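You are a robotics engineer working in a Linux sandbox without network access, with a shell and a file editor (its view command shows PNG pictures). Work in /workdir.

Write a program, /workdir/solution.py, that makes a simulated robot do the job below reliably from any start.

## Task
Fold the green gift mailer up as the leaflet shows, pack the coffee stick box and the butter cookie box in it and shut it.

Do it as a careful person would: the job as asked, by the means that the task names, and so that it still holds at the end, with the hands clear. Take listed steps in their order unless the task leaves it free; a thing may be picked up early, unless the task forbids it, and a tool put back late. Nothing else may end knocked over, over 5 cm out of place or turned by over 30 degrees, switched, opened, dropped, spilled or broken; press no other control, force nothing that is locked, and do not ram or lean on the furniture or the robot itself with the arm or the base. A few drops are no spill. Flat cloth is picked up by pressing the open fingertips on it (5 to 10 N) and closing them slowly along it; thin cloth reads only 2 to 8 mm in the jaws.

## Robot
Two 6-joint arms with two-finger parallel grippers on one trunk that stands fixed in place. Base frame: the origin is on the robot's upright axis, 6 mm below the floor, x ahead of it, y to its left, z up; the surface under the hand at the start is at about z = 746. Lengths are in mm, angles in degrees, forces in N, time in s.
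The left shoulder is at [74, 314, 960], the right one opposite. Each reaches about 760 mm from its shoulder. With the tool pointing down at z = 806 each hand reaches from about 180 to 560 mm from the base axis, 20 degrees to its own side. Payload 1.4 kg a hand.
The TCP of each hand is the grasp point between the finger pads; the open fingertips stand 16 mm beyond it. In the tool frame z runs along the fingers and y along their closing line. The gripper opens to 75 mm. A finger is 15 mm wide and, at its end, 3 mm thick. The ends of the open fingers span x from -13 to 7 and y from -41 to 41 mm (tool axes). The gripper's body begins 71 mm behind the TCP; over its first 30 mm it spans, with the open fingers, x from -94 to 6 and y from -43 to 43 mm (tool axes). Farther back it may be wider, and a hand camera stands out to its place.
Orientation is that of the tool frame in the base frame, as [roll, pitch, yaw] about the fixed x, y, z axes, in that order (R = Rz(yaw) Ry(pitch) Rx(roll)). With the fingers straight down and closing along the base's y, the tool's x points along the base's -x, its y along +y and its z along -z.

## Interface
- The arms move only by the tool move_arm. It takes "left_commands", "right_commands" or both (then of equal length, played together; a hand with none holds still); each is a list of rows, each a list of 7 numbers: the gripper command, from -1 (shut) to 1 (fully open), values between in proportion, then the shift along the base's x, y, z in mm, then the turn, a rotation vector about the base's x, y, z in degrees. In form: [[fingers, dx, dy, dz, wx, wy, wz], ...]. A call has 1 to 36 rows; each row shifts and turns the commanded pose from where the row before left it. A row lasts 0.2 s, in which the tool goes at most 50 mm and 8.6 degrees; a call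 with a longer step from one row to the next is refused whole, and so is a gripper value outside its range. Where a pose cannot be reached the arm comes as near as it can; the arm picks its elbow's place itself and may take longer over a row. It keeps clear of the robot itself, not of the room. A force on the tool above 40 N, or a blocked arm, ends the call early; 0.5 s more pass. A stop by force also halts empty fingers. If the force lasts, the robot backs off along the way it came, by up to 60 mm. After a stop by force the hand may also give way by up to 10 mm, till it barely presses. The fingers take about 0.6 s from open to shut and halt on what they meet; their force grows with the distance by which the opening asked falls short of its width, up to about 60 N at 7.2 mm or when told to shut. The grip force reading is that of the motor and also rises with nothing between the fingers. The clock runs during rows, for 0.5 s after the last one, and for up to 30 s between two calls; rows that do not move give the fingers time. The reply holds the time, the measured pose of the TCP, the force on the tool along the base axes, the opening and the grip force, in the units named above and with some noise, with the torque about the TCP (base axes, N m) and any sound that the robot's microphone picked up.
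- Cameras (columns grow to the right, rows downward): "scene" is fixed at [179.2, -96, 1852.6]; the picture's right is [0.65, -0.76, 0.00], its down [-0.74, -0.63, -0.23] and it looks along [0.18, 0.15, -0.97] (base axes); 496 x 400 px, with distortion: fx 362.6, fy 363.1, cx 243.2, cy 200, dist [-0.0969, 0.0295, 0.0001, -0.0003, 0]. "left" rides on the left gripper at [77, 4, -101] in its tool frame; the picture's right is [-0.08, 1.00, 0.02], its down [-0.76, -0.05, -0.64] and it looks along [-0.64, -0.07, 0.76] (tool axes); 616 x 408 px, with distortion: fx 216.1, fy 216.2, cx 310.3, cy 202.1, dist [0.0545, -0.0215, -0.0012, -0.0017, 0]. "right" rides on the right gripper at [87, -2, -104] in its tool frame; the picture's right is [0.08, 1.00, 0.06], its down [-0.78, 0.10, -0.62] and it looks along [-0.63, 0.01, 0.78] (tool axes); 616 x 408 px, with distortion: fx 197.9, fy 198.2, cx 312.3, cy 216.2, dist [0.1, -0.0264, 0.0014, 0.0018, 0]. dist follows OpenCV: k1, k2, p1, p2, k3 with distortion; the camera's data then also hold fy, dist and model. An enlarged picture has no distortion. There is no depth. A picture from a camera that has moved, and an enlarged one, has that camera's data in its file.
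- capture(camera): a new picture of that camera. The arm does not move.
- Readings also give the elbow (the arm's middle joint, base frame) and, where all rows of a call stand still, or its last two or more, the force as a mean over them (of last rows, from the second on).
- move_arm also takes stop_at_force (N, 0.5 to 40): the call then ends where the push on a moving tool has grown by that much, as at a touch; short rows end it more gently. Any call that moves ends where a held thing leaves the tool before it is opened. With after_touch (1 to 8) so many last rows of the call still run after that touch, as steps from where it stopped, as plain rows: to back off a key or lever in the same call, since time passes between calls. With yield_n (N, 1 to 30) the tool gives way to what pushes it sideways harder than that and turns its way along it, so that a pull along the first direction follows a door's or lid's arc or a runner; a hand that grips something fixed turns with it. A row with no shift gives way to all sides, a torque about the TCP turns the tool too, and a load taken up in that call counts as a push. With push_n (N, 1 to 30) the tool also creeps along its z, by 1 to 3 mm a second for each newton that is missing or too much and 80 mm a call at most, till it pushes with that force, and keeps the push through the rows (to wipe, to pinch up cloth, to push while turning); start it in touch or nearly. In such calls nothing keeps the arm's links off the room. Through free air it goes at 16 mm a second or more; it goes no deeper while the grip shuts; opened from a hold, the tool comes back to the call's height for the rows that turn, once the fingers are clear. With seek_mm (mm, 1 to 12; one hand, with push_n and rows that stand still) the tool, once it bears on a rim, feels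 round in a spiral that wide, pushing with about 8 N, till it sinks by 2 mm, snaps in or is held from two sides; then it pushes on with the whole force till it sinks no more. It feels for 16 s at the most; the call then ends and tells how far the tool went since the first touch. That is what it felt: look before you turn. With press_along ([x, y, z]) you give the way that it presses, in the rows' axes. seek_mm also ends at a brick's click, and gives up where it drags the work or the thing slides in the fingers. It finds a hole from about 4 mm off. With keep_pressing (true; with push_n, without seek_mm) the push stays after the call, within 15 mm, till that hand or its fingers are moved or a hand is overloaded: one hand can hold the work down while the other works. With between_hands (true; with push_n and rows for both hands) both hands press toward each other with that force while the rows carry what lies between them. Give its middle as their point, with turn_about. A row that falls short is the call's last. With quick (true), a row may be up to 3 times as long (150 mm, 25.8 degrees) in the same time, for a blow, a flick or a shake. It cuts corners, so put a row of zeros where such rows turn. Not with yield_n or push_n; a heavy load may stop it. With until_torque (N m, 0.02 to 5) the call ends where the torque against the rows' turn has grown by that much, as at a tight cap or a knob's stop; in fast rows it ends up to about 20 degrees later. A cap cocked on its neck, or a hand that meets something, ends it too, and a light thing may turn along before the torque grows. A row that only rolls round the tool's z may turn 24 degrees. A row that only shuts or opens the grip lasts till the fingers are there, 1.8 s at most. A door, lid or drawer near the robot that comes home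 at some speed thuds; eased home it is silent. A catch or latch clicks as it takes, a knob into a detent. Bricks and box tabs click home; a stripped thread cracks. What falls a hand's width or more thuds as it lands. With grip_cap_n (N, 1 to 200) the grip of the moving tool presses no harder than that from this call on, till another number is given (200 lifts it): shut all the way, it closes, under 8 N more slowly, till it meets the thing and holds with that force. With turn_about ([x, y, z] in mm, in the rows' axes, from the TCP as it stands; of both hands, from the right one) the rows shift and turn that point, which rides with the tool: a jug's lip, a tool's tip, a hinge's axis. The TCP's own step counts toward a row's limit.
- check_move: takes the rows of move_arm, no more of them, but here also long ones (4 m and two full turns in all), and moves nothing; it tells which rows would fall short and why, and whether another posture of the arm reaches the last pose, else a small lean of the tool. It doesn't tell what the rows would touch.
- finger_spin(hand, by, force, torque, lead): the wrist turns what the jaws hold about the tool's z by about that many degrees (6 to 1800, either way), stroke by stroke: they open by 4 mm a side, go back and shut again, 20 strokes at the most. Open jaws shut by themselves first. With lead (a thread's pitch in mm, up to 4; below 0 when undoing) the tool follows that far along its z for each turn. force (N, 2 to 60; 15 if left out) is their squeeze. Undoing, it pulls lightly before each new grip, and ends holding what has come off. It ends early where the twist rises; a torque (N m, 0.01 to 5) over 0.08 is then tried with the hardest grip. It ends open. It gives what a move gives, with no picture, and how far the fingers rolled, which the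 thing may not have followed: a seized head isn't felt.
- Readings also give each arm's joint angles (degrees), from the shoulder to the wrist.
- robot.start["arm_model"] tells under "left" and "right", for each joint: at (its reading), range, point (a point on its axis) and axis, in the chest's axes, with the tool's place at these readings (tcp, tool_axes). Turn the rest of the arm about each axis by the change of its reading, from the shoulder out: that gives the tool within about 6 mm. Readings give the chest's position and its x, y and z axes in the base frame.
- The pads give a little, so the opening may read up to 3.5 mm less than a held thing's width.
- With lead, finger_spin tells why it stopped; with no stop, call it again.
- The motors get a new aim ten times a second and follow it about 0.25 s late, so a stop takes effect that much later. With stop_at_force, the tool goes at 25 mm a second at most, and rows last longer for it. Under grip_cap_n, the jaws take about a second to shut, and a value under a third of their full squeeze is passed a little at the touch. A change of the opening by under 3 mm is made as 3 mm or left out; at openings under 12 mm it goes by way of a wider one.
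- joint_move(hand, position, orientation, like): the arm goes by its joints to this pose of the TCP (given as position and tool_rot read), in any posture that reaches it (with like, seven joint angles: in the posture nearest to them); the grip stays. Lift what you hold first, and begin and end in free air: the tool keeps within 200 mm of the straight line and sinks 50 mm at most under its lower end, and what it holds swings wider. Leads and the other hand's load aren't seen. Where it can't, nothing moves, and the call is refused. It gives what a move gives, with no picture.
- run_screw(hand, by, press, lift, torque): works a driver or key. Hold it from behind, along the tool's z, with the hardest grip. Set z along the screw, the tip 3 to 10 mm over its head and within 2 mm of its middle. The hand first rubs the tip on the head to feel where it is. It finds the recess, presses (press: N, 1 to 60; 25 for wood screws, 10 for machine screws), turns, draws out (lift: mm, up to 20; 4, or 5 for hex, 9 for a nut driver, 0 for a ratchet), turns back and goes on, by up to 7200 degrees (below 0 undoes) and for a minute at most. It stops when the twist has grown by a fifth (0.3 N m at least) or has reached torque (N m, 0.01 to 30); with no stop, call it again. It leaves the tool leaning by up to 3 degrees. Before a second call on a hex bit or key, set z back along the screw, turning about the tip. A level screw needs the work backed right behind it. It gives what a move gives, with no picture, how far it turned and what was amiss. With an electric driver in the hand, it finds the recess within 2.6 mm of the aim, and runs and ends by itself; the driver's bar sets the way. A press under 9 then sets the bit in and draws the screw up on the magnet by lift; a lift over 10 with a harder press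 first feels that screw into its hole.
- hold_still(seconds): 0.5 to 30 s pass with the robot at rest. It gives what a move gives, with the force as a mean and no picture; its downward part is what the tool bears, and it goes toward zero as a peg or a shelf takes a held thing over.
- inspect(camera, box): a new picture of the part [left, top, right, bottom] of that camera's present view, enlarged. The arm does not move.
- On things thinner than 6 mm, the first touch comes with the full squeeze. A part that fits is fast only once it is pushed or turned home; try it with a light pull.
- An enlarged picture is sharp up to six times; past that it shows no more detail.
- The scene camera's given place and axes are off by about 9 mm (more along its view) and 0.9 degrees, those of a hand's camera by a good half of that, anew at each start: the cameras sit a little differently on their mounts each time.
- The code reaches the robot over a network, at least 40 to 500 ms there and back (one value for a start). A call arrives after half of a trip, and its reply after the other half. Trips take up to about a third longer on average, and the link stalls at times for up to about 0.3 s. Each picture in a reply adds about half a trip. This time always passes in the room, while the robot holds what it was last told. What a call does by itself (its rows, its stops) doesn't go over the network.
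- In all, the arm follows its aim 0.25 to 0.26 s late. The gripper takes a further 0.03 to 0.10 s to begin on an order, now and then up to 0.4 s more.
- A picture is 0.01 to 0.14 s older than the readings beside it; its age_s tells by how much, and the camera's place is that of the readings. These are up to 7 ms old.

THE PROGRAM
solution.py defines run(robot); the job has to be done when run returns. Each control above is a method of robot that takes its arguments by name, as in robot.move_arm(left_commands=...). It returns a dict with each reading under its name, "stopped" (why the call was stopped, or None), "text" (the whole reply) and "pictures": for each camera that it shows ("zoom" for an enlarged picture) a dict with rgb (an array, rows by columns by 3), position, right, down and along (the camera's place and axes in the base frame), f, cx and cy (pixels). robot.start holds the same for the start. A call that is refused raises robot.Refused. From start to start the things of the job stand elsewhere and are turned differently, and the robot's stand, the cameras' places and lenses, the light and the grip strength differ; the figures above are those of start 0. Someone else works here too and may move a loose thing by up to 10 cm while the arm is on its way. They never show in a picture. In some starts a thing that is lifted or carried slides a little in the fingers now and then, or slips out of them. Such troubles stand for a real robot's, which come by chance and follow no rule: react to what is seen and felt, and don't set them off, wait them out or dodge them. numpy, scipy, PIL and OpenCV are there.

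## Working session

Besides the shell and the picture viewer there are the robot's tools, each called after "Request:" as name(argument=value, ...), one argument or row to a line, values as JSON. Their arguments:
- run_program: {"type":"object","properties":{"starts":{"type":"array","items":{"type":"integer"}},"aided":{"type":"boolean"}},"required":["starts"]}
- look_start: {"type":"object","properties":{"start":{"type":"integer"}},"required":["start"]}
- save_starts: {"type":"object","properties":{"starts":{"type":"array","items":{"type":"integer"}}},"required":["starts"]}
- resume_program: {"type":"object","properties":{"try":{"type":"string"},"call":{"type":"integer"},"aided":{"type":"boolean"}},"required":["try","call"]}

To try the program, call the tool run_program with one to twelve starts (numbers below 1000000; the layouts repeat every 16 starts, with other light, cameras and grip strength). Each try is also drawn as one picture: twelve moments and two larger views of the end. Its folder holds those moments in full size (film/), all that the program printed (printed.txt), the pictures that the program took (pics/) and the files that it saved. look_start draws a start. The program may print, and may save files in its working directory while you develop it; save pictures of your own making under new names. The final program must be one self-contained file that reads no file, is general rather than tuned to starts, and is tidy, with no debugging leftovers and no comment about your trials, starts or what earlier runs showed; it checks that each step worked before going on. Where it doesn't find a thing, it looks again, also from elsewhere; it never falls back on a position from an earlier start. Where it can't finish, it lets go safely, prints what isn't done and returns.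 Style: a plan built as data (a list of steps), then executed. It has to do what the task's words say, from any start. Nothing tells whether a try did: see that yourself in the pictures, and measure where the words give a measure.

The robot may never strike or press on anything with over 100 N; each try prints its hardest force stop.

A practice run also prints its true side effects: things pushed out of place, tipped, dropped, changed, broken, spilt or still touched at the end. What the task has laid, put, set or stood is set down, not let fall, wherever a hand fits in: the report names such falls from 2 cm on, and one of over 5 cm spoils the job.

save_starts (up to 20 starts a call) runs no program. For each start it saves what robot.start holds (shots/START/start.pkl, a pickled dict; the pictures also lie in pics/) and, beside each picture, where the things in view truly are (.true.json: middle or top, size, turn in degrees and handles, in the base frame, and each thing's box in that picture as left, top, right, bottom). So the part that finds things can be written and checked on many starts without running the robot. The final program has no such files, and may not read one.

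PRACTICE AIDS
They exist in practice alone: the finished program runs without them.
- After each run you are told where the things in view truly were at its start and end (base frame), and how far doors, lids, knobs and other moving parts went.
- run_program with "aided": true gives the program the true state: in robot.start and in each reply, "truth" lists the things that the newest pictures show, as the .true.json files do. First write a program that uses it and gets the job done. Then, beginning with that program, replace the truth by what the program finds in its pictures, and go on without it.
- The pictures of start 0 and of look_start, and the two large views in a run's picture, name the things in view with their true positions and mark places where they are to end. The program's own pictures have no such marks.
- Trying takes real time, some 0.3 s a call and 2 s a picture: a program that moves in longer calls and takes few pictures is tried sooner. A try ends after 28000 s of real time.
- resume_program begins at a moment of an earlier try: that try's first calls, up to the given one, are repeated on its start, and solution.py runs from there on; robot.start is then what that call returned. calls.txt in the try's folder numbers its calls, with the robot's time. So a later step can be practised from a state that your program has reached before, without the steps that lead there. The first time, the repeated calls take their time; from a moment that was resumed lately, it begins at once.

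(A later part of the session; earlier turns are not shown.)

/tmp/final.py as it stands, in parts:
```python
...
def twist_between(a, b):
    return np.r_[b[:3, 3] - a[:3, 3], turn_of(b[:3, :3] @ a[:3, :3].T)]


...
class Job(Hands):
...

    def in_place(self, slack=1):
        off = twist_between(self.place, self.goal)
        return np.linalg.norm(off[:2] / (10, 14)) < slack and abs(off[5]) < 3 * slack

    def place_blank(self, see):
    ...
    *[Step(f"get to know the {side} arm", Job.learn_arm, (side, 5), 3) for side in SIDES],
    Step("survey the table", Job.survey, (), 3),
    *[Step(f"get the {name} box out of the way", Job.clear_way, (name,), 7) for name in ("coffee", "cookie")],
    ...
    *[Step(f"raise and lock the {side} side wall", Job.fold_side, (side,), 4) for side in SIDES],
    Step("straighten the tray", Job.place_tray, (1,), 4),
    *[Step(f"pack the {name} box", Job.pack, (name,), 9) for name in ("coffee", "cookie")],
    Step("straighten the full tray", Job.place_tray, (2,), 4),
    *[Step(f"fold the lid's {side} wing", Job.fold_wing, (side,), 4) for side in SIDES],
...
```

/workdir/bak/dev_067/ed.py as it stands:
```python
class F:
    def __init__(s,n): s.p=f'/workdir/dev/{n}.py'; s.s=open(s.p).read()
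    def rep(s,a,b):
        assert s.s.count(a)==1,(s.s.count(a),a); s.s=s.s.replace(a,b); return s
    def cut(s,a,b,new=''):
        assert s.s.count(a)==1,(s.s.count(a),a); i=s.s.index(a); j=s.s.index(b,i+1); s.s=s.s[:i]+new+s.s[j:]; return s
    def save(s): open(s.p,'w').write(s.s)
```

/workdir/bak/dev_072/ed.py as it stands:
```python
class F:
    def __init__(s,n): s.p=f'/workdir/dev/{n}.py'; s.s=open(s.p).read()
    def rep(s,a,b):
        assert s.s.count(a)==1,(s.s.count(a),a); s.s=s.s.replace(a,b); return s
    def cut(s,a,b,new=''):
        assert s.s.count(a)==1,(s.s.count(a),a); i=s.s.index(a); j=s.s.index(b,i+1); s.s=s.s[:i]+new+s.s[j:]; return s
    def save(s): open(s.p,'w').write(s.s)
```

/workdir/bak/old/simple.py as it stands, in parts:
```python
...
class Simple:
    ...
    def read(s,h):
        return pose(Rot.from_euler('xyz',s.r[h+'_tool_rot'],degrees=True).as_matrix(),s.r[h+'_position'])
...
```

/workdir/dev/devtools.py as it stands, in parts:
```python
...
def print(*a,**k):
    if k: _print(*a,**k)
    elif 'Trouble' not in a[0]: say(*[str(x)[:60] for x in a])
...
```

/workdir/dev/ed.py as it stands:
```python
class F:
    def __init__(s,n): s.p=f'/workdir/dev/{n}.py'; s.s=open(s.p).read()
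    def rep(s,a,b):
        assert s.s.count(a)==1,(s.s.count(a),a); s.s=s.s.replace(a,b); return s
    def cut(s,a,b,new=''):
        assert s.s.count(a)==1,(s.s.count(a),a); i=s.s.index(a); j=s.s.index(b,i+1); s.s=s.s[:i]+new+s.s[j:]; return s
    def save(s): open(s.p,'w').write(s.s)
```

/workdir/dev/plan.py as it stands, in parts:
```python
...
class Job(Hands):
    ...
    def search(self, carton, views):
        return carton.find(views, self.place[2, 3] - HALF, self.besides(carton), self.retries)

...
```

Request:
resume_program(
  try="073_start235",
  call=78,
  aided=true,
)

```text
start 235: the program ran to its end; ended at 202 s after 54 calls; force stops 0; side effects: the hand isn't clear of gift cookies; picture: runs/079_start235/film.png
truly, at the start (base frame, mm): green gift mailer middle [467.0, 121.0, 732.0], turned -53.0 degrees; coffee stick box middle [461.0, 444.0, 740.0], turned 5.0 degrees; green gift mailer inside top [470.0, 123.0, 734.0], turned -53.0 degrees; butter cookie box middle [624.0, -179.0, 740.0], turned 99.0 degrees; green gift mailer left wall top middle [374.0, 245.0, 732.0], turned to 0.0 degrees (shut 90.0, open 0.0); green gift mailer left inner wall middle [354.0, 272.0, 732.0], turned to 0.0 degrees (shut 90.0, open 0.0); green gift mailer left front ear middle [335.0, 157.0, 732.0], turned to -0.0 degrees (shut 90.0, open 0.0); green gift mailer left outer wall middle [395.0, 217.0, 732.0], turned to -0.0 degrees (shut 90.0, open 0.0); green gift mailer left back ear middle [469.0, 258.0, 732.0], turned to 0.0 degrees (shut 90.0, open 0.0); green gift mailer front wall middle [399.0, 70.0, 732.0], turned to 0.0 degrees (shut 90.0, open 0.0); green gift mailer back wall middle [536.0, 172.0, 732.0], turned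 to -0.0 degrees (shut 90.0, open 0.0); green gift mailer left lid wing middle [543.0, 302.0, 732.0], turned to 0.0 degrees (shut 90.0, open 0.0); green gift mailer lid middle [603.0, 222.0, 732.0], turned to -0.0 degrees (shut 90.0, open 0.0); green gift mailer right front ear middle [465.0, -17.0, 732.0], turned to -0.0 degrees (shut 90.0, open 0.0); green gift mailer right outer wall middle [539.0, 24.0, 732.0], turned to -0.0 degrees (shut 90.0, open 0.0); green gift mailer right back ear middle [600.0, 84.0, 732.0], turned to 0.0 degrees (shut 90.0, open 0.0)
truly, at the end (base frame, mm): green gift mailer middle [467.0, 121.0, 732.0], turned -53.0 degrees; coffee stick box middle [461.0, 444.0, 740.0], turned 5.0 degrees; green gift mailer inside top [470.0, 123.0, 734.0], turned -53.0 degrees; butter cookie box middle [494.0, -362.0, 740.0], turned 89.0 degrees; red station plug middle [706.0, -342.0, 736.0], turned 100.0 degrees; yellow station plug middle [712.0, -377.0, 736.0], turned 100.0 degrees; purple station plug middle [718.0, -411.0, 736.0], turned 100.0 degrees; green gift mailer left inner wall middle [354.0, 272.0, 732.0], turned to 0.0 degrees (shut 90.0, open 0.0); green gift mailer left wall top middle [374.0, 245.0, 732.0], turned to 0.0 degrees (shut 90.0, open 0.0); green gift mailer left outer wall middle [395.0, 217.0, 732.0], turned to -0.0 degrees (shut 90.0, open 0.0); green gift mailer left back ear middle [469.0, 258.0, 732.0], turned to 0.0 degrees (shut 90.0, open 0.0); green gift mailer right inner wall middle [580.0, -31.0, 732.0], turned to 0.0 degrees (shut 90.0, open 0.0); green gift mailer right front ear middle [465.0, -17.0, 732.0], turned to -0.0 degrees (shut 90.0, open 0.0); green gift mailer left front ear middle [335.0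, 157.0, 732.0], turned to -0.0 degrees (shut 90.0, open 0.0); green gift mailer left lid wing middle [543.0, 302.0, 732.0], turned to 0.0 degrees (shut 90.0, open 0.0); green gift mailer right wall top middle [560.0, -3.0, 732.0], turned to 0.0 degrees (shut 90.0, open 0.0)
truly, parts that move: green gift mailer left wall top turns from 90 (shut) to 0 (open) degrees: 0 at the start, 0 to 0 on the way, 0 at the end; green gift mailer left inner wall turns from 90 (shut) to 0 (open) degrees: 0 at the start, 0 to 0 on the way, 0 at the end; green gift mailer left front ear turns from 90 (shut) to 0 (open) degrees: -0 at the start, -0 to -0 on the way, -0 at the end; green gift mailer left outer wall turns from 90 (shut) to 0 (open) degrees: -0 at the start, -0 to -0 on the way, -0 at the end; green gift mailer left back ear turns from 90 (shut) to 0 (open) degrees: 0 at the start, 0 to 0 on the way, 0 at the end; green gift mailer front wall turns from 90 (shut) to 0 (open) degrees: 0 at the start, 0 to 0 on the way, 0 at the end; green gift mailer back wall turns from 90 (shut) to 0 (open) degrees: -0 at the start, -0 to -0 on the way, -0 at the end; green gift mailer left lid wing turns from 90 (shut) to 0 (open) degrees: 0 at the start, 0 to 0 on the way, 0 at the end
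```

```bash
cd /workdir; for r in 076_start235 077_start223 078_start236 079_start235; do echo == $r; grep -E 'STEP|slid|LOOK|curled|draw near|aside|BOX|TROUBLE|NOTE|\{|box .* (0\.[6-9]|1\.)[0-9]*$|goal' runs/$r/out.txt | sed -E 's/  +/ /g; s/\[ /[/g' | cut -c1-170; done
```

```text
== 076_start235
[706] STEP 25 pack the cookie box try 1 time 1047.8 real 1
[706] draw near [621. -171. 742.5] [673.3 -139.2 742.5] [556.4 -210.4 742.5]
[724] {'coffee stick box': ([434.0, 18.0, 743.0], -82.0, 0), 'butter cookie box': ([523.0, -227.0, 740.0], 88.0, 0)}
[725] STEP 25 pack the cookie box try 2 time 1072.1 real 23
[743] box butter cookie box [519. -216. 752.] 88.0 1.07
[751] BOX butter 0.61 [58.1 -251.9 8. ] err [3.1 0.2 0. 0.8] 0
[766] LOOK 0.73 moved [0.6 1.4 -0.1] err [1.2 1.1 0. -0.1]
[777] BOX butter 0.81 [9. 1. 26.] err [2.2 -1.2 -4. 0. ] 0
[782] LOOK 0.72 moved [-0.2 -1.2 0.1] err [0.9 -0.1 0. 0. ] lid 0/-0
[783] STEP 26 straighten the full tray try 1 time 1158.2 real 106
== 077_start223
[485] STEP 21 raise and lock the left side wall try 1 time 714.3 real 2
[502] LOOK 0.78 moved [0.1 0.1 0.3] err [0.7 0.2 0. 0.2] back 26/26 lid 1/0 Lbe 91/nan
[519] LOOK 0.89 moved [1.9 -1.8 0.2] err [1.6 -1.3 0. -0.2] back 60/60 lid -0/0 Rbe 74/nan
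[532] slid [2.6 -1. 0.4] [1.6 -2.6 -0.3]
[539] LOOK 0.8 moved [-2.5 1.8 0.6] err [0.3 0.3 0. 0.3] back 85/86 lid 1/0 Lbe 74/nan
[575] PEEK curled moved [-2.9 -8.2 0. 5.6] tilt 0 Lbe=90 Louter=90 Ltop=99 Linner=51 Rbe=77
[583] NOTE None {'heard': 'click, click'}
[590] LOOK 0.73 moved [2. -4.5 0.8] err [0.2 -1.3 -1. -0.1] lid -3/0
[591] STEP 22 raise and lock the right side wall try 1 time 848.4 real 256
== 078_start236
[88] STEP 5 survey the table try 1 time 116.4 real 73
[98] box coffee stick box [450. -105. 752.] 8.0 1.18
[99] STEP 5 survey the table try 2 time 128.7 real 87
[117] box coffee stick box [450. -108. 752.] 8.0 1.22
[117] box coffee stick box [384. 549. 752.] 104.0 1.01
[117] box butter cookie box [453. -108. 752.] 8.0 1.29
[117] box butter cookie box [381. 549. 752.] 104.0 0.81
[117] goal [392. 0.] 0.0 drift [0.9 0.3] crowding 0.0
[118] STEP 6 get the coffee box out of the way try 1 time 152.6 real 112
[119] STEP 7 get the cookie box out of the way try 1 time 153.8 real 113
[119] aside cookie [420. -330.] 0.0 30.0
[124] BOX butter 0.52 [-52.3 -341.9 8. ] err [0.8 -0.6 0. -0.3] 0
[137] BOX butter 0.5 [-185. -521.8 8. ] err [2.7 3. 0. 0.9] 0
[138] STEP 8 slide the blank before the robot try 1 time 178.5 real 138
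== 079_start235
[79] STEP 7 get the cookie box out of the way try 1 time 126.3 real 82
[79] draw near [621. -171. 742.5] [669.9 -119.8 742.5] [572.5 -221.8 742.5]
[96] {'coffee stick box': ([461.0, 444.0, 740.0], 5.0, 0), 'butter cookie box': ([538.0, -262.0, 740.0], 94.0, 0)}
[97] STEP 7 get the cookie box out of the way try 2 time 149.3 real 104
[115] box butter cookie box [534. -252. 752.] 92.0 0.93
[115] box butter cookie box [462. 450. 752.] 4.0 0.85
[115] aside cookie [495. -350.] 90.0 106.89
[118] BOX butter 0.57 [-170.9 -346.3 11. ] err [3.3 -0.2 3. 0.2] 0
[131] BOX butter 0.6 [-265.2 -400.3 8. ] err [3.5 -0.9 0. 1. ] 0
[132] STEP 8 slide the blank before the robot try 1 time 201.9 real 151
```

```bash
cd /workdir; cat > /tmp/dist.py <<'E'
import glob,re,collections
D=collections.defaultdict(list)
KEY={'fold the front wall':'front','left front ear':'Lfe','right front ear':'Rfe','fold the left back':'Lbe','fold the right back':'Rbe','left wing':'Lwing','right wing':'Rwing','tuck flap':'tuck','shut the':'lid','front wall upright':'front'}
TR=collections.defaultdict(list); SH=[]
for f in sorted(glob.glob('runs/05[2-8]_*/out.txt')+glob.glob('runs/065*/out.txt')+glob.glob('runs/073*/out.txt')):
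    step=None; seq=collections.defaultdict(dict); tr={}
    for l in open(f):
        m=re.search(r'STEP \d+ (.*) try (\d+)',l)
        if m: step,t=m[1],int(m[2]); tr[step]=t
        elif 'LOOK' in l and step:
            SH.append((float(l.split()[2]),f[5:-8],step))
            for k,n in KEY.items():
                m=re.search(n+r' (-?\d+)/(\S+)',l)
                if k in step and m: seq[k][t]=int(m[1])
    for k,v in seq.items(): D[k].append(tuple(v.values()))
    for k,v in tr.items(): TR[k].append(v)
for k,v in D.items(): print(k,len(v),sorted(v,key=lambda s:s[-1])[:7],'max',max(s[-1] for s in v))
for k,v in TR.items():
    if max(v)>1: print(k,sorted(collections.Counter(v).items()))
print([s for s in sorted(SH) if 'side wall' not in s[2]][:12])
E
python3 /tmp/dist.py
```

```text
fold the front wall 58 [(83, 71, 71, 69), (82, 68, 82, 83), (85,), (88,), (88,), (88,), (88,)] max 92
left front ear 56 [(27, 87), (34, 88), (23, 88), (33, 89), (29, 89), (34, 90), (37, 90)] max 94
right front ear 56 [(26, 86), (34, 87), (33, 87), (33, 87), (20, 88), (34, 88), (32, 88)] max 93
fold the left back 56 [(86,), (87,), (88,), (88,), (88,), (88,), (88,)] max 94
fold the right back 56 [(86,), (88,), (89,), (89,), (89,), (89,), (89,)] max 93
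left wing 49 [(90,), (92,), (92,), (92,), (93,), (93,), (93,)] max 99
right wing 49 [(91,), (92,), (93,), (93,), (93,), (93,), (93,)] max 103
tuck flap 49 [(35,), (38,), (39,), (39,), (39,), (39,), (39,)] max 48
shut the 49 [(86,), (86,), (86,), (86,), (86,), (86,), (86,)] max 96
survey the table [(1, 60), (3, 2)]
get the coffee box out of the way [(1, 59), (2, 1)]
get the cookie box out of the way [(1, 55), (2, 3), (5, 1), (7, 1)]
slide the blank before the robot [(1, 7), (2, 49), (3, 3)]
lift the edge of the left back ear [(1, 58), (2, 1)]
lift the edge of the front wall [(1, 11), (2, 33), (3, 12), (4, 1), (5, 2)]
fold the front wall up [(1, 55), (2, 1), (4, 2)]
fold the left front ear in [(2, 56)]
fold the right front ear in [(2, 56)]
straighten the blank [(1, 55), (2, 1)]
raise and lock the left side wall [(1, 42), (2, 11), (3, 4), (4, 1)]
raise and lock the right side wall [(1, 46), (2, 6), (4, 2)]
straighten the tray [(1, 49), (2, 2)]
pack the coffee box [(1, 48), (2, 3)]
pack the cookie box [(1, 47), (2, 3), (4, 1)]
[(0.58, '052_start62', 'pack the coffee box'), (0.58, '058_start93', 'pack the cookie box'), (0.59, '058_start93', 'fold the tuck flap'), (0.6, '065_start110', 'pack the coffee box'), (0.61, '058_start90', 'pack the coffee box'), (0.61, '065_start106', 'pack the coffee box'), (0.62, '052_start62', 'pack the cookie box'), (0.62, '053_start81', 'pack the coffee box'), (0.62, '058_start93', 'pack the coffee box'), (0.62, '065_start100', "fold the lid's right wing"), (0.62, '065_start102', 'straighten the tray'), (0.62, '065_start106', 'straighten the tray')]
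```

```bash
cd /workdir; cat > /tmp/e4.py <<'E'
exec(open('/workdir/dev/ed.py').read())
f=F('plan')
f.rep('''    def in_place(self, slack=1):
        off = twist_between(self.place, self.goal)
''','''    def in_place(self, slack=1):
        """Whether the mailer lies at its goal. After several attempts, less will do."""
        off, slack = twist_between(self.place, self.goal), max(slack, self.retries / 2)
''')
f.rep('Job.survey, (), 3)','Job.survey, (), 4)')
f.rep('Job.place_tray, (1,), 4)','Job.place_tray, (1,), 6)')
f.rep('Job.place_tray, (2,), 4)','Job.place_tray, (2,), 6)')
f.save()
E
python3 /tmp/e4.py; python3 final.py; rm -rf bak/dev_080; cp -r dev bak/dev_080; cp solution.py bak/final_080.py; wc -l solution.py; grep -n -E 'say\(|peek|# dev|pickle|open\(' solution.py
```

```text
undefined set()
unused set()
2138 lines; longest 144
2138 solution.py
```

Request:
run_program(
  starts=[237,238,239,240,241,242,243,244,245,246,247,248],
)

```text
start 237: the program ran to its end; ended at 1171 s after 838 calls; force stops 0; side effects: none; picture: runs/080_start237/film.png
truly, at the start (base frame, mm): green gift mailer middle [454.0, 33.0, 734.0], turned -111.0 degrees; coffee stick box middle [515.0, 337.0, 742.0], turned -44.0 degrees; green gift mailer inside top [457.0, 32.0, 735.0], turned -111.0 degrees; butter cookie box middle [521.0, -323.0, 742.0], turned -14.0 degrees; green gift mailer front wall middle [374.0, 63.0, 734.0], turned to 0.0 degrees (shut 90.0, open 0.0); green gift mailer left front ear middle [414.0, 165.0, 734.0], turned to -0.0 degrees (shut 90.0, open 0.0); green gift mailer right front ear middle [336.0, -39.0, 734.0], turned to -0.0 degrees (shut 90.0, open 0.0); green gift mailer left outer wall middle [496.0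, 145.0, 734.0], turned to -0.0 degrees (shut 90.0, open 0.0); green gift mailer left wall top middle [509.0, 178.0, 734.0], turned to 0.0 degrees (shut 90.0, open 0.0); green gift mailer left inner wall middle [521.0, 210.0, 734.0], turned to 0.0 degrees (shut 90.0, open 0.0); green gift mailer right outer wall middle [411.0, -79.0, 734.0], turned to -0.0 degrees (shut 90.0, open 0.0); green gift mailer left back ear middle [571.0, 105.0, 734.0], turned to 0.0 degrees (shut 90.0, open 0.0); green gift mailer back wall middle [534.0, 3.0, 734.0], turned to -0.0 degrees (shut 90.0, open 0.0); green gift mailer right wall top middle [399.0, -112.0, 734.0], turned to 0.0 degrees (shut 90.0, open 0.0); green gift mailer right inner wall middle [387.0, -144.0, 734.0], turned to 0.0 degrees (shut 90.0, open 0.0); green gift mailer right back ear middle [494.0, -98.0, 734.0], turned to 0.0 degrees (shut 90.0, open 0.0)
truly, at the end (base frame, mm): green gift mailer middle [419.0, 3.0, 734.0], turned -91.0 degrees; coffee stick box middle [423.0, 4.0, 745.0], turned -88.0 degrees; green gift mailer inside top [423.0, 3.0, 735.0], turned -91.0 degrees; butter cookie box middle [427.0, 0.0, 764.0], turned 86.0 degrees; red station plug middle [605.0, -475.0, 738.0], turned 89.0 degrees; purple station plug middle [603.0, -545.0, 738.0], turned 89.0 degrees; green gift mailer right wall top middle [419.0, -83.0, 797.0], turned to 82.3 degrees (shut 90.0, open 0.0); green station plug middle [659.0, 492.0, 738.0], turned -98.0 degrees; green gift mailer right outer wall middle [419.0, -86.0, 765.0], turned to 89.6 degrees (shut 90.0, open 0.0); green gift mailer right inner wall middle [419.0, -79.0, 767.0], turned to 96.9 degrees (shut 90.0, open 0.0); green gift mailer right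 lid wing middle [420.0, -73.0, 771.0], turned to 94.4 degrees (shut 90.0, open 0.0); blue station plug middle [670.0, 529.0, 738.0], turned -130.0 degrees
truly, parts that move: green gift mailer front wall turns from 90 (shut) to 0 (open) degrees: 0 at the start, 0 to 158.2 on the way, 89.3 at the end; green gift mailer left front ear turns from 90 (shut) to 0 (open) degrees: -0 at the start, -68.7 to 157.7 on the way, 89.5 at the end; green gift mailer right front ear turns from 90 (shut) to 0 (open) degrees: -0 at the start, -68.7 to 157.4 on the way, 89.5 at the end; green gift mailer left outer wall turns from 90 (shut) to 0 (open) degrees: -0 at the start, -0.8 to 90.4 on the way, 89.6 at the end; green gift mailer left wall top turns from 90 (shut) to 0 (open) degrees: 0 at the start, -0.1 to 99.3 on the way, 81.2 at the end; green gift mailer left inner wall turns from 90 (shut) to 0 (open) degrees: 0 at the start, 0 to 110.1 on the way, 98 at the end; green gift mailer right outer wall turns from 90 (shut) to 0 (open) degrees: -0 at the start, -0 to 90.4 on the way, 89.6 at the end; green gift mailer left back ear turns from 90 (shut) to 0 (open) degrees: 0 at the start, 0 to 156.9 on the way, 89.5 at the end
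The mailer is folded, packed and shut.

start 238: the program ran to its end; ended at 1117 s after 860 calls; force stops 1, the hardest at 40 N; side effects: none; picture: runs/080_start238/film.png
truly, at the start (base frame, mm): green gift mailer middle [403.0, 41.0, 750.0], turned -70.0 degrees; coffee stick box middle [471.0, 357.0, 758.0], turned -102.0 degrees; green gift mailer inside top [407.0, 42.0, 752.0], turned -70.0 degrees; butter cookie box middle [540.0, -222.0, 758.0], turned -85.0 degrees; green station plug middle [504.0, 525.0, 755.0], turned -85.0 degrees; blue station plug middle [507.0, 571.0, 754.0], turned -125.0 degrees; green gift mailer left inner wall middle [337.0, 218.0, 750.0], turned to 0.0 degrees (shut 90.0, open 0.0); green gift mailer left wall top middle [349.0, 186.0, 750.0], turned to 0.0 degrees (shut 90.0, open 0.0); red station plug middle [576.0, -405.0, 754.0], turned 94.0 degrees; yellow station plug middle [579.0, -439.0, 754.0], turned 94.0 degrees; purple station plug middle [581.0, -474.0, 754.0], turned 94.0 degrees; green gift mailer left outer wall middle [361.0, 153.0, 750.0], turned to -0.0 degrees (shut 90.0, open 0.0); green gift mailer left back ear middle [444.0, 172.0, 750.0], turned to 0.0 degrees (shut 90.0, open 0.0); green gift mailer left front ear middle [286.0, 113.0, 750.0], turned to -0.0 degrees (shut 90.0, open 0.0); green gift mailer right inner wall middle [469.0, -137.0, 750.0], turned to 0.0 degrees (shut 90.0, open 0.0); green gift mailer right front ear middle [362.0, -91.0, 750.0], turned to -0.0 degrees (shut 90.0, open 0.0)
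truly, at the end (base frame, mm): green gift mailer middle [392.0, 0.0, 750.0], turned -90.0 degrees; coffee stick box middle [401.0, 1.0, 761.0], turned -90.0 degrees; green gift mailer inside top [396.0, 0.0, 752.0], turned -90.0 degrees; butter cookie box middle [400.0, -1.0, 780.0], turned 90.0 degrees; green station plug middle [504.0, 525.0, 755.0], turned -85.0 degrees; blue station plug middle [507.0, 571.0, 754.0], turned -125.0 degrees; yellow station plug middle [579.0, -439.0, 754.0], turned 94.0 degrees; purple station plug middle [581.0, -474.0, 754.0], turned 94.0 degrees; red station plug middle [576.0, -405.0, 754.0], turned 94.0 degrees; green gift mailer right wall top middle [393.0, -85.0, 814.0], turned to 81.6 degrees (shut 90.0, open 0.0); green gift mailer right outer wall middle [393.0, -88.0, 782.0], turned to 89.6 degrees (shut 90.0, open 0.0); green gift mailer right inner wall middle [393.0, -81.0, 783.0], turned to 97.7 degrees (shut 90.0, open 0.0); green gift mailer right lid wing middle [394.0, -75.0, 788.0], turned to 93.7 degrees (shut 90.0, open 0.0)
truly, parts that move: green gift mailer left inner wall turns from 90 (shut) to 0 (open) degrees: 0 at the start, 0 to 109.3 on the way, 97.7 at the end; green gift mailer left wall top turns from 90 (shut) to 0 (open) degrees: 0 at the start, -0.2 to 99.1 on the way, 81.6 at the end; green gift mailer left outer wall turns from 90 (shut) to 0 (open) degrees: -0 at the start, -0.1 to 90.4 on the way, 89.6 at the end; green gift mailer left back ear turns from 90 (shut) to 0 (open) degrees: 0 at the start, 0 to 158.3 on the way, 89.5 at the end; green gift mailer left front ear turns from 90 (shut) to 0 (open) degrees: -0 at the start, -68.2 to 156.2 on the way, 89.5 at the end; green gift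 mailer right inner wall turns from 90 (shut) to 0 (open) degrees: 0 at the start, 0 to 105.6 on the way, 97.7 at the end; green gift mailer right front ear turns from 90 (shut) to 0 (open) degrees: -0 at the start, -68.2 to 157.1 on the way, 89.6 at the end; green gift mailer left lid wing turns from 90 (shut) to 0 (open) degrees: 0 at the start, -2.4 to 169 on the way, 95.7 at the end
Trouble: a move ended early: stopped in row 5 (right hand): the force on the tool passed its limit at 40 N (the readings are from after the stop); the commanded pose is now the measured one
Trouble: the right hand cannot follow its way
The mailer is folded, packed and shut.

start 239: the program ran to its end; ended at 983 s after 788 calls; force stops 0; side effects: none; picture: runs/080_start239/film.png
truly, at the start (base frame, mm): green gift mailer middle [372.0, 36.0, 750.0], turned -97.0 degrees; coffee stick box middle [484.0, 309.0, 758.0], turned -63.0 degrees; green gift mailer inside top [376.0, 35.0, 752.0], turned -97.0 degrees; butter cookie box middle [377.0, -385.0, 758.0], turned -45.0 degrees; green gift mailer right wall top middle [353.0, -118.0, 750.0], turned to 0.0 degrees (shut 90.0, open 0.0); green gift mailer right inner wall middle [349.0, -152.0, 750.0], turned to 0.0 degrees (shut 90.0, open 0.0); green gift mailer right outer wall middle [357.0, -83.0, 750.0], turned to -0.0 degrees (shut 90.0, open 0.0); green gift mailer right front ear middle [275.0, -62.0, 750.0], turned to -0.0 degrees (shut 90.0, open 0.0); green gift mailer right back ear middle [442.0, -83.0, 750.0], turned to 0.0 degrees (shut 90.0, open 0.0); green gift mailer front wall middle [287.0, 46.0, 750.0], turned to 0.0 degrees (shut 90.0, open 0.0); green gift mailer back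 wall middle [457.0, 25.0, 750.0], turned to -0.0 degrees (shut 90.0, open 0.0); green gift mailer right lid wing middle [528.0, -84.0, 750.0], turned to 0.0 degrees (shut 90.0, open 0.0); green gift mailer left inner wall middle [395.0, 223.0, 750.0], turned to 0.0 degrees (shut 90.0, open 0.0); green gift mailer lid middle [540.0, 15.0, 750.0], turned to -0.0 degrees (shut 90.0, open 0.0); green gift mailer left front ear middle [302.0, 154.0, 750.0], turned to -0.0 degrees (shut 90.0, open 0.0); green station plug middle [542.0, 410.0, 755.0], turned -99.0 degrees
truly, at the end (base frame, mm): green gift mailer middle [393.0, 2.0, 750.0], turned -92.0 degrees; coffee stick box middle [403.0, 3.0, 761.0], turned -92.0 degrees; green gift mailer inside top [397.0, 2.0, 752.0], turned -92.0 degrees; butter cookie box middle [402.0, 2.0, 780.0], turned 88.0 degrees; red station plug middle [383.0, -509.0, 754.0], turned 80.0 degrees; yellow station plug middle [377.0, -543.0, 754.0], turned 80.0 degrees; purple station plug middle [370.0, -578.0, 754.0], turned 80.0 degrees; green station plug middle [542.0, 410.0, 755.0], turned -99.0 degrees; blue station plug middle [608.0, 444.0, 755.0], turned -134.0 degrees; green gift mailer left wall top middle [395.0, 88.0, 814.0], turned to 82.5 degrees (shut 90.0, open 0.0); green gift mailer left front ear middle [365.0, 88.0, 781.0], turned to 89.5 degrees (shut 90.0, open 0.0); green gift mailer right wall top middle [391.0, -83.0, 814.0], turned to 82.1 degrees (shut 90.0, open 0.0); green gift mailer left outer wall middle [395.0, 91.0, 782.0], turned to 89.6 degrees (shut 90.0, open 0.0)
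truly, parts that move: green gift mailer right wall top turns from 90 (shut) to 0 (open) degrees: 0 at the start, -0.1 to 99.5 on the way, 82.1 at the end; green gift mailer right inner wall turns from 90 (shut) to 0 (open) degrees: 0 at the start, 0 to 105.3 on the way, 97.2 at the end; green gift mailer right outer wall turns from 90 (shut) to 0 (open) degrees: -0 at the start, -0.9 to 90.4 on the way, 89.6 at the end; green gift mailer right front ear turns from 90 (shut) to 0 (open) degrees: -0 at the start, -74 to 158.1 on the way, 89.6 at the end; green gift mailer right back ear turns from 90 (shut) to 0 (open) degrees: 0 at the start, 0 to 153.1 on the way, 89.5 at the end; green gift mailer front wall turns from 90 (shut) to 0 (open) degrees: 0 at the start, 0 to 159.9 on the way, 89.3 at the end; green gift mailer back wall turns from 90 (shut) to 0 (open) degrees: -0 at the start, -0 to 91.2 on the way, 91 at the end; green gift mailer right lid wing turns from 90 (shut) to 0 (open) degrees: 0 at the start, 0 to 168.6 on the way, 94.8 at the end
The mailer is folded, packed and shut.

start 240: the program ran to its end; ended at 1089 s after 818 calls; force stops 0; side effects: none; picture: runs/080_start240/film.png
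truly, at the start (base frame, mm): green gift mailer middle [480.0, 100.0, 747.0], turned -78.0 degrees; coffee stick box middle [521.0, 375.0, 755.0], turned 156.0 degrees; green gift mailer inside top [484.0, 101.0, 749.0], turned -78.0 degrees; butter cookie box middle [474.0, -286.0, 755.0], turned 88.0 degrees; green gift mailer right front ear middle [420.0, -24.0, 747.0], turned to -0.0 degrees (shut 90.0, open 0.0); green gift mailer front wall middle [397.0, 83.0, 747.0], turned to 0.0 degrees (shut 90.0, open 0.0); green gift mailer right wall top middle [511.0, -52.0, 747.0], turned to 0.0 degrees (shut 90.0, open 0.0); green gift mailer right inner wall middle [518.0, -85.0, 747.0], turned to 0.0 degrees (shut 90.0, open 0.0); green gift mailer right outer wall middle [504.0, -18.0, 747.0], turned to -0.0 degrees (shut 90.0, open 0.0); green gift mailer right back ear middle [584.0, 10.0, 747.0], turned to 0.0 degrees (shut 90.0, open 0.0); green gift mailer left front ear middle [376.0, 189.0, 747.0], turned to -0.0 degrees (shut 90.0, open 0.0); green gift mailer left inner wall middle [442.0, 285.0, 747.0], turned to 0.0 degrees (shut 90.0, open 0.0); blue station plug middle [618.0, 521.0, 751.0], turned -95.0 degrees; green gift mailer back wall middle [564.0, 117.0, 747.0], turned to -0.0 degrees (shut 90.0, open 0.0); green station plug middle [611.0, 460.0, 751.0], turned -75.0 degrees; green gift mailer left outer wall middle [456.0, 217.0, 747.0], turned to -0.0 degrees (shut 90.0, open 0.0)
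truly, at the end (base frame, mm): green gift mailer middle [390.0, 1.0, 747.0], turned -89.0 degrees; coffee stick box middle [400.0, 2.0, 758.0], turned 91.0 degrees; green gift mailer inside top [394.0, 1.0, 749.0], turned -89.0 degrees; butter cookie box middle [399.0, 0.0, 777.0], turned -89.0 degrees; purple station plug middle [552.0, -501.0, 751.0], turned 86.0 degrees; yellow station plug middle [554.0, -467.0, 751.0], turned 86.0 degrees; red station plug middle [557.0, -432.0, 751.0], turned 86.0 degrees; green station plug middle [611.0, 460.0, 751.0], turned -75.0 degrees; blue station plug middle [618.0, 521.0, 751.0], turned -95.0 degrees; green gift mailer right wall top middle [391.0, -84.0, 811.0], turned to 80.8 degrees (shut 90.0, open 0.0); green gift mailer left wall top middle [390.0, 86.0, 811.0], turned to 82.5 degrees (shut 90.0, open 0.0); green gift mailer right outer wall middle [391.0, -88.0, 779.0], turned to 89.6 degrees (shut 90.0, open 0.0); green gift mailer left front ear middle [359.0, 86.0, 778.0], turned to 89.5 degrees (shut 90.0, open 0.0)
truly, parts that move: green gift mailer right front ear turns from 90 (shut) to 0 (open) degrees: -0 at the start, -66.6 to 158.4 on the way, 89.6 at the end; green gift mailer front wall turns from 90 (shut) to 0 (open) degrees: 0 at the start, 0 to 157.7 on the way, 89.3 at the end; green gift mailer right wall top turns from 90 (shut) to 0 (open) degrees: 0 at the start, -0.2 to 99 on the way, 80.8 at the end; green gift mailer right inner wall turns from 90 (shut) to 0 (open) degrees: 0 at the start, 0 to 111.5 on the way, 98.5 at the end; green gift mailer right outer wall turns from 90 (shut) to 0 (open) degrees: -0 at the start, -0 to 90.4 on the way, 89.6 at the end; green gift mailer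 right back ear turns from 90 (shut) to 0 (open) degrees: 0 at the start, 0 to 156.6 on the way, 89.5 at the end; green gift mailer left front ear turns from 90 (shut) to 0 (open) degrees: -0 at the start, -66.6 to 157.1 on the way, 89.5 at the end; green gift mailer left inner wall turns from 90 (shut) to 0 (open) degrees: 0 at the start, 0 to 110.4 on the way, 96.8 at the end
The mailer is folded, packed and shut.

start 241: the program ran to its end; ended at 1156 s after 834 calls; force stops 0; side effects: none; picture: runs/080_start241/film.png
truly, at the start (base frame, mm): green gift mailer middle [332.0, 165.0, 749.0], turned -98.0 degrees; coffee stick box middle [378.0, 493.0, 757.0], turned -121.0 degrees; green gift mailer inside top [336.0, 165.0, 750.0], turned -98.0 degrees; butter cookie box middle [423.0, -135.0, 757.0], turned 26.0 degrees; green gift mailer right inner wall middle [308.0, -22.0, 749.0], turned to 0.0 degrees (shut 90.0, open 0.0); green gift mailer right wall top middle [312.0, 12.0, 749.0], turned to 0.0 degrees (shut 90.0, open 0.0); green gift mailer right outer wall middle [317.0, 46.0, 749.0], turned to -0.0 degrees (shut 90.0, open 0.0); green gift mailer right front ear middle [235.0, 69.0, 749.0], turned to -0.0 degrees (shut 90.0, open 0.0); green gift mailer right back ear middle [402.0, 46.0, 749.0], turned to 0.0 degrees (shut 90.0, open 0.0); blue station plug middle [391.0, 685.0, 752.0], turned -80.0 degrees; green gift mailer front wall middle [248.0, 177.0, 749.0], turned to 0.0 degrees (shut 90.0, open 0.0); green station plug middle [428.0, 642.0, 753.0], turned 142.0 degrees; green gift mailer back wall middle [417.0, 154.0, 749.0], turned to -0.0 degrees (shut 90.0, open 0.0); green gift mailer right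 lid wing middle [487.0, 44.0, 749.0], turned to 0.0 degrees (shut 90.0, open 0.0); green gift mailer lid middle [500.0, 143.0, 749.0], turned to -0.0 degrees (shut 90.0, open 0.0); green gift mailer left front ear middle [263.0, 284.0, 749.0], turned to -0.0 degrees (shut 90.0, open 0.0)
truly, at the end (base frame, mm): green gift mailer middle [386.0, 1.0, 749.0], turned -90.0 degrees; coffee stick box middle [398.0, 3.0, 760.0], turned 91.0 degrees; green gift mailer inside top [390.0, 1.0, 750.0], turned -90.0 degrees; butter cookie box middle [394.0, 1.0, 779.0], turned 90.0 degrees; green station plug middle [428.0, 642.0, 753.0], turned 142.0 degrees; blue station plug middle [391.0, 685.0, 752.0], turned -80.0 degrees; purple station plug middle [575.0, -337.0, 752.0], turned 100.0 degrees; green gift mailer left wall top middle [386.0, 86.0, 812.0], turned to 82.1 degrees (shut 90.0, open 0.0); yellow station plug middle [569.0, -303.0, 752.0], turned 100.0 degrees; green gift mailer left outer wall middle [386.0, 89.0, 780.0], turned to 89.6 degrees (shut 90.0, open 0.0); green gift mailer left inner wall middle [386.0, 82.0, 782.0], turned to 97.2 degrees (shut 90.0, open 0.0); red station plug middle [563.0, -269.0, 752.0], turned 100.0 degrees; green gift mailer left lid wing middle [387.0, 75.0, 786.0], turned to 95.2 degrees (shut 90.0, open 0.0)
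truly, parts that move: green gift mailer right inner wall turns from 90 (shut) to 0 (open) degrees: 0 at the start, 0 to 107.4 on the way, 96.8 at the end; green gift mailer right wall top turns from 90 (shut) to 0 (open) degrees: 0 at the start, -0.1 to 99.2 on the way, 82.5 at the end; green gift mailer right outer wall turns from 90 (shut) to 0 (open) degrees: -0 at the start, -0 to 90.4 on the way, 89.6 at the end; green gift mailer right front ear turns from 90 (shut) to 0 (open) degrees: -0 at the start, -71.7 to 157.7 on the way, 89.6 at the end; green gift mailer right back ear turns from 90 (shut) to 0 (open) degrees: 0 at the start, 0 to 156.1 on the way, 89.5 at the end; green gift mailer front wall turns from 90 (shut) to 0 (open) degrees: 0 at the start, 0 to 159.2 on the way, 89.3 at the end; green gift mailer back wall turns from 90 (shut) to 0 (open) degrees: -0 at the start, -0 to 91.2 on the way, 91.1 at the end; green gift mailer right lid wing turns from 90 (shut) to 0 (open) degrees: 0 at the start, 0 to 172 on the way, 94.6 at the end
The mailer is folded, packed and shut.

start 242: the program ran to its end; ended at 1341 s after 857 calls; force stops 0; side effects: none; picture: runs/080_start242/film.png
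truly, at the start (base frame, mm): green gift mailer middle [324.0, 22.0, 738.0], turned -109.0 degrees; coffee stick box middle [399.0, 351.0, 746.0], turned 67.0 degrees; green gift mailer inside top [327.0, 21.0, 740.0], turned -109.0 degrees; butter cookie box middle [390.0, -252.0, 746.0], turned 16.0 degrees; green gift mailer right outer wall middle [285.0, -91.0, 738.0], turned to -0.0 degrees (shut 90.0, open 0.0); green gift mailer right wall top middle [274.0, -124.0, 738.0], turned to 0.0 degrees (shut 90.0, open 0.0); green gift mailer right back ear middle [368.0, -108.0, 738.0], turned to 0.0 degrees (shut 90.0, open 0.0); green gift mailer right inner wall middle [262.0, -157.0, 738.0], turned to 0.0 degrees (shut 90.0, open 0.0); green gift mailer right front ear middle [209.0, -53.0, 738.0], turned to -0.0 degrees (shut 90.0, open 0.0); green gift mailer right lid wing middle [452.0, -127.0, 738.0], turned to 0.0 degrees (shut 90.0, open 0.0); green gift mailer left inner wall middle [385.0, 201.0, 738.0], turned to 0.0 degrees (shut 90.0, open 0.0); green gift mailer back wall middle [405.0, -5.0, 738.0], turned to -0.0 degrees (shut 90.0, open 0.0); green gift mailer left wall top middle [374.0, 169.0, 738.0], turned to 0.0 degrees (shut 90.0, open 0.0); green gift mailer left front ear middle [279.0, 153.0, 738.0], turned to -0.0 degrees (shut 90.0, open 0.0); green gift mailer left outer wall middle [363.0, 136.0, 738.0], turned to -0.0 degrees (shut 90.0, open 0.0); green gift mailer front wall middle [243.0, 50.0, 738.0], turned to 0.0 degrees (shut 90.0, open 0.0)
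truly, at the end (base frame, mm): green gift mailer middle [398.0, 1.0, 738.0], turned -91.0 degrees; coffee stick box middle [406.0, -3.0, 749.0], turned -90.0 degrees; green gift mailer inside top [402.0, 1.0, 740.0], turned -91.0 degrees; butter cookie box middle [409.0, 5.0, 768.0], turned 90.0 degrees; yellow station plug middle [414.0, -490.0, 742.0], turned 83.0 degrees; purple station plug middle [409.0, -524.0, 742.0], turned 83.0 degrees; red station plug middle [418.0, -455.0, 742.0], turned 83.0 degrees; green station plug middle [545.0, 418.0, 743.0], turned 92.0 degrees; blue station plug middle [549.0, 543.0, 742.0], turned -128.0 degrees; green gift mailer right wall top middle [397.0, -85.0, 802.0], turned to 80.9 degrees (shut 90.0, open 0.0); green gift mailer left wall top middle [399.0, 86.0, 802.0], turned to 82.2 degrees (shut 90.0, open 0.0); green gift mailer left front ear middle [369.0, 86.0, 769.0], turned to 89.5 degrees (shut 90.0, open 0.0); green gift mailer right outer wall middle [397.0, -88.0, 770.0], turned to 89.6 degrees (shut 90.0, open 0.0)
truly, parts that move: green gift mailer right outer wall turns from 90 (shut) to 0 (open) degrees: -0 at the start, -0.1 to 90.4 on the way, 89.6 at the end; green gift mailer right wall top turns from 90 (shut) to 0 (open) degrees: 0 at the start, -0.1 to 99.1 on the way, 80.9 at the end; green gift mailer right back ear turns from 90 (shut) to 0 (open) degrees: 0 at the start, 0 to 158.1 on the way, 89.5 at the end; green gift mailer right inner wall turns from 90 (shut) to 0 (open) degrees: 0 at the start, 0 to 111.5 on the way, 98.4 at the end; green gift mailer right front ear turns from 90 (shut) to 0 (open) degrees: -0 at the start, -71.8 to 157 on the way, 89.5 at the end; green gift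 mailer right lid wing turns from 90 (shut) to 0 (open) degrees: 0 at the start, 0 to 167.9 on the way, 95.8 at the end; green gift mailer left inner wall turns from 90 (shut) to 0 (open) degrees: 0 at the start, 0 to 107.9 on the way, 97.1 at the end; green gift mailer back wall turns from 90 (shut) to 0 (open) degrees: -0 at the start, -0 to 91.2 on the way, 91 at the end
The mailer is folded, packed and shut.

start 243: the program ran to its end; ended at 1174 s after 912 calls; force stops 0; side effects: none; picture: runs/080_start243/film.png
truly, at the start (base frame, mm): green gift mailer middle [380.0, 197.0, 740.0], turned -83.0 degrees; coffee stick box middle [462.0, 466.0, 748.0], turned -170.0 degrees; green gift mailer inside top [384.0, 197.0, 741.0], turned -83.0 degrees; butter cookie box middle [526.0, -121.0, 748.0], turned 44.0 degrees; green gift mailer left wall top middle [362.0, 350.0, 740.0], turned to 0.0 degrees (shut 90.0, open 0.0); green gift mailer left outer wall middle [366.0, 316.0, 740.0], turned to -0.0 degrees (shut 90.0, open 0.0); green gift mailer left inner wall middle [358.0, 384.0, 740.0], turned to 0.0 degrees (shut 90.0, open 0.0); green gift mailer left front ear middle [284.0, 295.0, 740.0], turned to -0.0 degrees (shut 90.0, open 0.0); green gift mailer left back ear middle [451.0, 314.0, 740.0], turned to 0.0 degrees (shut 90.0, open 0.0); green gift mailer front wall middle [295.0, 187.0, 740.0], turned to 0.0 degrees (shut 90.0, open 0.0); green gift mailer back wall middle [465.0, 207.0, 740.0], turned to -0.0 degrees (shut 90.0, open 0.0); green gift mailer left lid wing middle [537.0, 316.0, 740.0], turned to 0.0 degrees (shut 90.0, open 0.0); green gift mailer lid middle [548.0, 217.0, 740.0], turned to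 -0.0 degrees (shut 90.0, open 0.0); green gift mailer right front ear middle [309.0, 79.0, 740.0], turned to -0.0 degrees (shut 90.0, open 0.0); green gift mailer right outer wall middle [394.0, 77.0, 740.0], turned to -0.0 degrees (shut 90.0, open 0.0); yellow station plug middle [611.0, -332.0, 744.0], turned 97.0 degrees
truly, at the end (base frame, mm): green gift mailer middle [392.0, 0.0, 740.0], turned -92.0 degrees; coffee stick box middle [402.0, 1.0, 751.0], turned -92.0 degrees; green gift mailer inside top [396.0, 0.0, 741.0], turned -92.0 degrees; butter cookie box middle [402.0, 0.0, 770.0], turned 89.0 degrees; blue station plug middle [489.0, 665.0, 744.0], turned -83.0 degrees; green station plug middle [522.0, 623.0, 744.0], turned 148.0 degrees; purple station plug middle [615.0, -367.0, 744.0], turned 97.0 degrees; green gift mailer right wall top middle [389.0, -85.0, 803.0], turned to 81.9 degrees (shut 90.0, open 0.0); yellow station plug middle [611.0, -332.0, 744.0], turned 97.0 degrees; green gift mailer right outer wall middle [389.0, -88.0, 772.0], turned to 89.6 degrees (shut 90.0, open 0.0); red station plug middle [607.0, -297.0, 744.0], turned 97.0 degrees; green gift mailer right inner wall middle [390.0, -81.0, 773.0], turned to 97.4 degrees (shut 90.0, open 0.0); green gift mailer right lid wing middle [391.0, -75.0, 777.0], turned to 94.7 degrees (shut 90.0, open 0.0); green gift mailer left wall top middle [394.0, 86.0, 803.0], turned to 82.5 degrees (shut 90.0, open 0.0)
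truly, parts that move: green gift mailer left wall top turns from 90 (shut) to 0 (open) degrees: 0 at the start, -0.1 to 99.2 on the way, 82.5 at the end; green gift mailer left outer wall turns from 90 (shut) to 0 (open) degrees: -0 at the start, -0 to 90.4 on the way, 89.6 at the end; green gift mailer left inner wall turns from 90 (shut) to 0 (open) degrees: 0 at the start, 0 to 108.1 on the way, 96.8 at the end; green gift mailer left front ear turns from 90 (shut) to 0 (open) degrees: -0 at the start, -72.5 to 157.4 on the way, 89.5 at the end; green gift mailer left back ear turns from 90 (shut) to 0 (open) degrees: 0 at the start, 0 to 155.9 on the way, 89.5 at the end; green gift mailer front wall turns from 90 (shut) to 0 (open) degrees: 0 at the start, 0 to 159.4 on the way, 89.3 at the end; green gift mailer back wall turns from 90 (shut) to 0 (open) degrees: -0 at the start, -0 to 91.2 on the way, 91.1 at the end; green gift mailer left lid wing turns from 90 (shut) to 0 (open) degrees: 0 at the start, -1.5 to 166.2 on the way, 93.7 at the end
The mailer is folded, packed and shut.

start 244: the program ran to its end; ended at 1309 s after 834 calls; force stops 0; side effects: none; picture: runs/080_start244/film.png
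truly, at the start (base frame, mm): green gift mailer middle [328.0, 38.0, 740.0], turned -90.0 degrees; coffee stick box middle [492.0, 309.0, 748.0], turned 90.0 degrees; green gift mailer inside top [332.0, 38.0, 742.0], turned -90.0 degrees; butter cookie box middle [367.0, -337.0, 748.0], turned 21.0 degrees; green gift mailer right inner wall middle [329.0, -151.0, 740.0], turned to 0.0 degrees (shut 90.0, open 0.0); green gift mailer right wall top middle [329.0, -117.0, 740.0], turned to 0.0 degrees (shut 90.0, open 0.0); green gift mailer right outer wall middle [329.0, -82.0, 740.0], turned to -0.0 degrees (shut 90.0, open 0.0); green gift mailer right front ear middle [244.0, -71.0, 740.0], turned to -0.0 degrees (shut 90.0, open 0.0); green gift mailer right back ear middle [413.0, -70.0, 740.0], turned to 0.0 degrees (shut 90.0, open 0.0); green gift mailer left front ear middle [244.0, 147.0, 740.0], turned to -0.0 degrees (shut 90.0, open 0.0); green gift mailer front wall middle [243.0, 38.0, 740.0], turned to 0.0 degrees (shut 90.0, open 0.0); green gift mailer left outer wall middle [328.0, 158.0, 740.0], turned to -0.0 degrees (shut 90.0, open 0.0); green gift mailer left wall top middle [328.0, 193.0, 740.0], turned to 0.0 degrees (shut 90.0, open 0.0); green gift mailer back wall middle [414.0, 38.0, 740.0], turned to -0.0 degrees (shut 90.0, open 0.0); green gift mailer right lid wing middle [498.0, -62.0, 740.0], turned to 0.0 degrees (shut 90.0, open 0.0); green gift mailer left inner wall middle [328.0, 227.0, 740.0], turned to 0.0 degrees (shut 90.0, open 0.0)
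truly, at the end (base frame, mm): green gift mailer middle [385.0, 5.0, 740.0], turned -91.0 degrees; coffee stick box middle [395.0, 4.0, 751.0], turned 88.0 degrees; green gift mailer inside top [389.0, 5.0, 742.0], turned -91.0 degrees; butter cookie box middle [398.0, 6.0, 770.0], turned 87.0 degrees; yellow station plug middle [384.0, -510.0, 744.0], turned 80.0 degrees; purple station plug middle [378.0, -545.0, 744.0], turned 80.0 degrees; red station plug middle [390.0, -476.0, 744.0], turned 80.0 degrees; green station plug middle [553.0, 442.0, 745.0], turned -99.0 degrees; blue station plug middle [586.0, 533.0, 744.0], turned -156.0 degrees; green gift mailer left wall top middle [387.0, 90.0, 804.0], turned to 80.9 degrees (shut 90.0, open 0.0)
truly, parts that move: green gift mailer right inner wall turns from 90 (shut) to 0 (open) degrees: 0 at the start, 0 to 111.1 on the way, 98 at the end; green gift mailer right wall top turns from 90 (shut) to 0 (open) degrees: 0 at the start, -0.2 to 99 on the way, 81.2 at the end; green gift mailer right outer wall turns from 90 (shut) to 0 (open) degrees: -0 at the start, -0.2 to 90.4 on the way, 89.6 at the end; green gift mailer right front ear turns from 90 (shut) to 0 (open) degrees: -0 at the start, -69.3 to 157.9 on the way, 89.5 at the end; green gift mailer right back ear turns from 90 (shut) to 0 (open) degrees: 0 at the start, 0 to 154.3 on the way, 89.5 at the end; green gift mailer left front ear turns from 90 (shut) to 0 (open) degrees: -0 at the start, -69.3 to 156.7 on the way, 89.5 at the end; green gift mailer front wall turns from 90 (shut) to 0 (open) degrees: 0 at the start, 0 to 158.4 on the way, 89.3 at the end; green gift mailer left outer wall turns from 90 (shut) to 0 (open) degrees: -0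 at the start, -0 to 90.4 on the way, 89.6 at the end
The mailer is folded, packed and shut.

start 245: the program ran to its end; ended at 1055 s after 854 calls; force stops 0; side effects: none; picture: runs/080_start245/film.png
truly, at the start (base frame, mm): green gift mailer middle [351.0, 111.0, 746.0], turned -69.0 degrees; coffee stick box middle [424.0, 396.0, 754.0], turned 29.0 degrees; green gift mailer inside top [355.0, 113.0, 748.0], turned -69.0 degrees; butter cookie box middle [546.0, -198.0, 754.0], turned 129.0 degrees; green gift mailer left outer wall middle [307.0, 223.0, 746.0], turned to -0.0 degrees (shut 90.0, open 0.0); green gift mailer left wall top middle [295.0, 256.0, 746.0], turned to 0.0 degrees (shut 90.0, open 0.0); green gift mailer left back ear middle [390.0, 243.0, 746.0], turned to 0.0 degrees (shut 90.0, open 0.0); green gift mailer left inner wall middle [282.0, 288.0, 746.0], turned to 0.0 degrees (shut 90.0, open 0.0); green gift mailer left front ear middle [233.0, 182.0, 746.0], turned to -0.0 degrees (shut 90.0, open 0.0); green gift mailer back wall middle [431.0, 142.0, 746.0], turned to -0.0 degrees (shut 90.0, open 0.0); green gift mailer front wall middle [272.0, 80.0, 746.0], turned to 0.0 degrees (shut 90.0, open 0.0); green gift mailer left lid wing middle [473.0, 266.0, 746.0], turned to 0.0 degrees (shut 90.0, open 0.0); green gift mailer lid middle [509.0, 173.0, 746.0], turned to -0.0 degrees (shut 90.0, open 0.0); green gift mailer right back ear middle [469.0, 40.0, 746.0], turned to 0.0 degrees (shut 90.0, open 0.0); green gift mailer right outer wall middle [394.0, -1.0, 746.0], turned to -0.0 degrees (shut 90.0, open 0.0); green gift mailer right front ear middle [312.0, -21.0, 746.0], turned to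 -0.0 degrees (shut 90.0, open 0.0)
truly, at the end (base frame, mm): green gift mailer middle [389.0, 3.0, 746.0], turned -87.0 degrees; coffee stick box middle [400.0, 6.0, 757.0], turned -87.0 degrees; green gift mailer inside top [393.0, 4.0, 748.0], turned -87.0 degrees; green station plug middle [421.0, 545.0, 751.0], turned -82.0 degrees; blue station plug middle [409.0, 594.0, 750.0], turned -107.0 degrees; green gift mailer left wall top middle [384.0, 88.0, 810.0], turned to 82.0 degrees (shut 90.0, open 0.0); yellow station plug middle [630.0, -380.0, 750.0], turned 103.0 degrees; purple station plug middle [639.0, -414.0, 750.0], turned 103.0 degrees; red station plug middle [622.0, -346.0, 750.0], turned 103.0 degrees; green station lead middle [630.0, 555.0, 747.0]; green gift mailer left outer wall middle [384.0, 92.0, 778.0], turned to 89.6 degrees (shut 90.0, open 0.0); green gift mailer right wall top middle [394.0, -82.0, 810.0], turned to 80.8 degrees (shut 90.0, open 0.0); blue station lead middle [598.0, 663.0, 747.0]
truly, parts that move: green gift mailer left outer wall turns from 90 (shut) to 0 (open) degrees: -0 at the start, -0 to 90.4 on the way, 89.6 at the end; green gift mailer left wall top turns from 90 (shut) to 0 (open) degrees: 0 at the start, -0.1 to 99.2 on the way, 82 at the end; green gift mailer left back ear turns from 90 (shut) to 0 (open) degrees: 0 at the start, 0 to 156.6 on the way, 89.5 at the end; green gift mailer left inner wall turns from 90 (shut) to 0 (open) degrees: 0 at the start, 0 to 105 on the way, 97.3 at the end; green gift mailer left front ear turns from 90 (shut) to 0 (open) degrees: -0 at the start, -72.5 to 157.8 on the way, 89.5 at the end; green gift mailer back wall turns from 90 (shut) to 0 (open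) degrees: -0 at the start, -0 to 91.2 on the way, 91.1 at the end; green gift mailer front wall turns from 90 (shut) to 0 (open) degrees: 0 at the start, 0 to 159.4 on the way, 89.3 at the end; green gift mailer left lid wing turns from 90 (shut) to 0 (open) degrees: 0 at the start, -1.4 to 167.5 on the way, 94.6 at the end
The mailer is folded, packed and shut.

start 246: the program ran to its end; ended at 1348 s after 893 calls; force stops 0; side effects: none; picture: runs/080_start246/film.png
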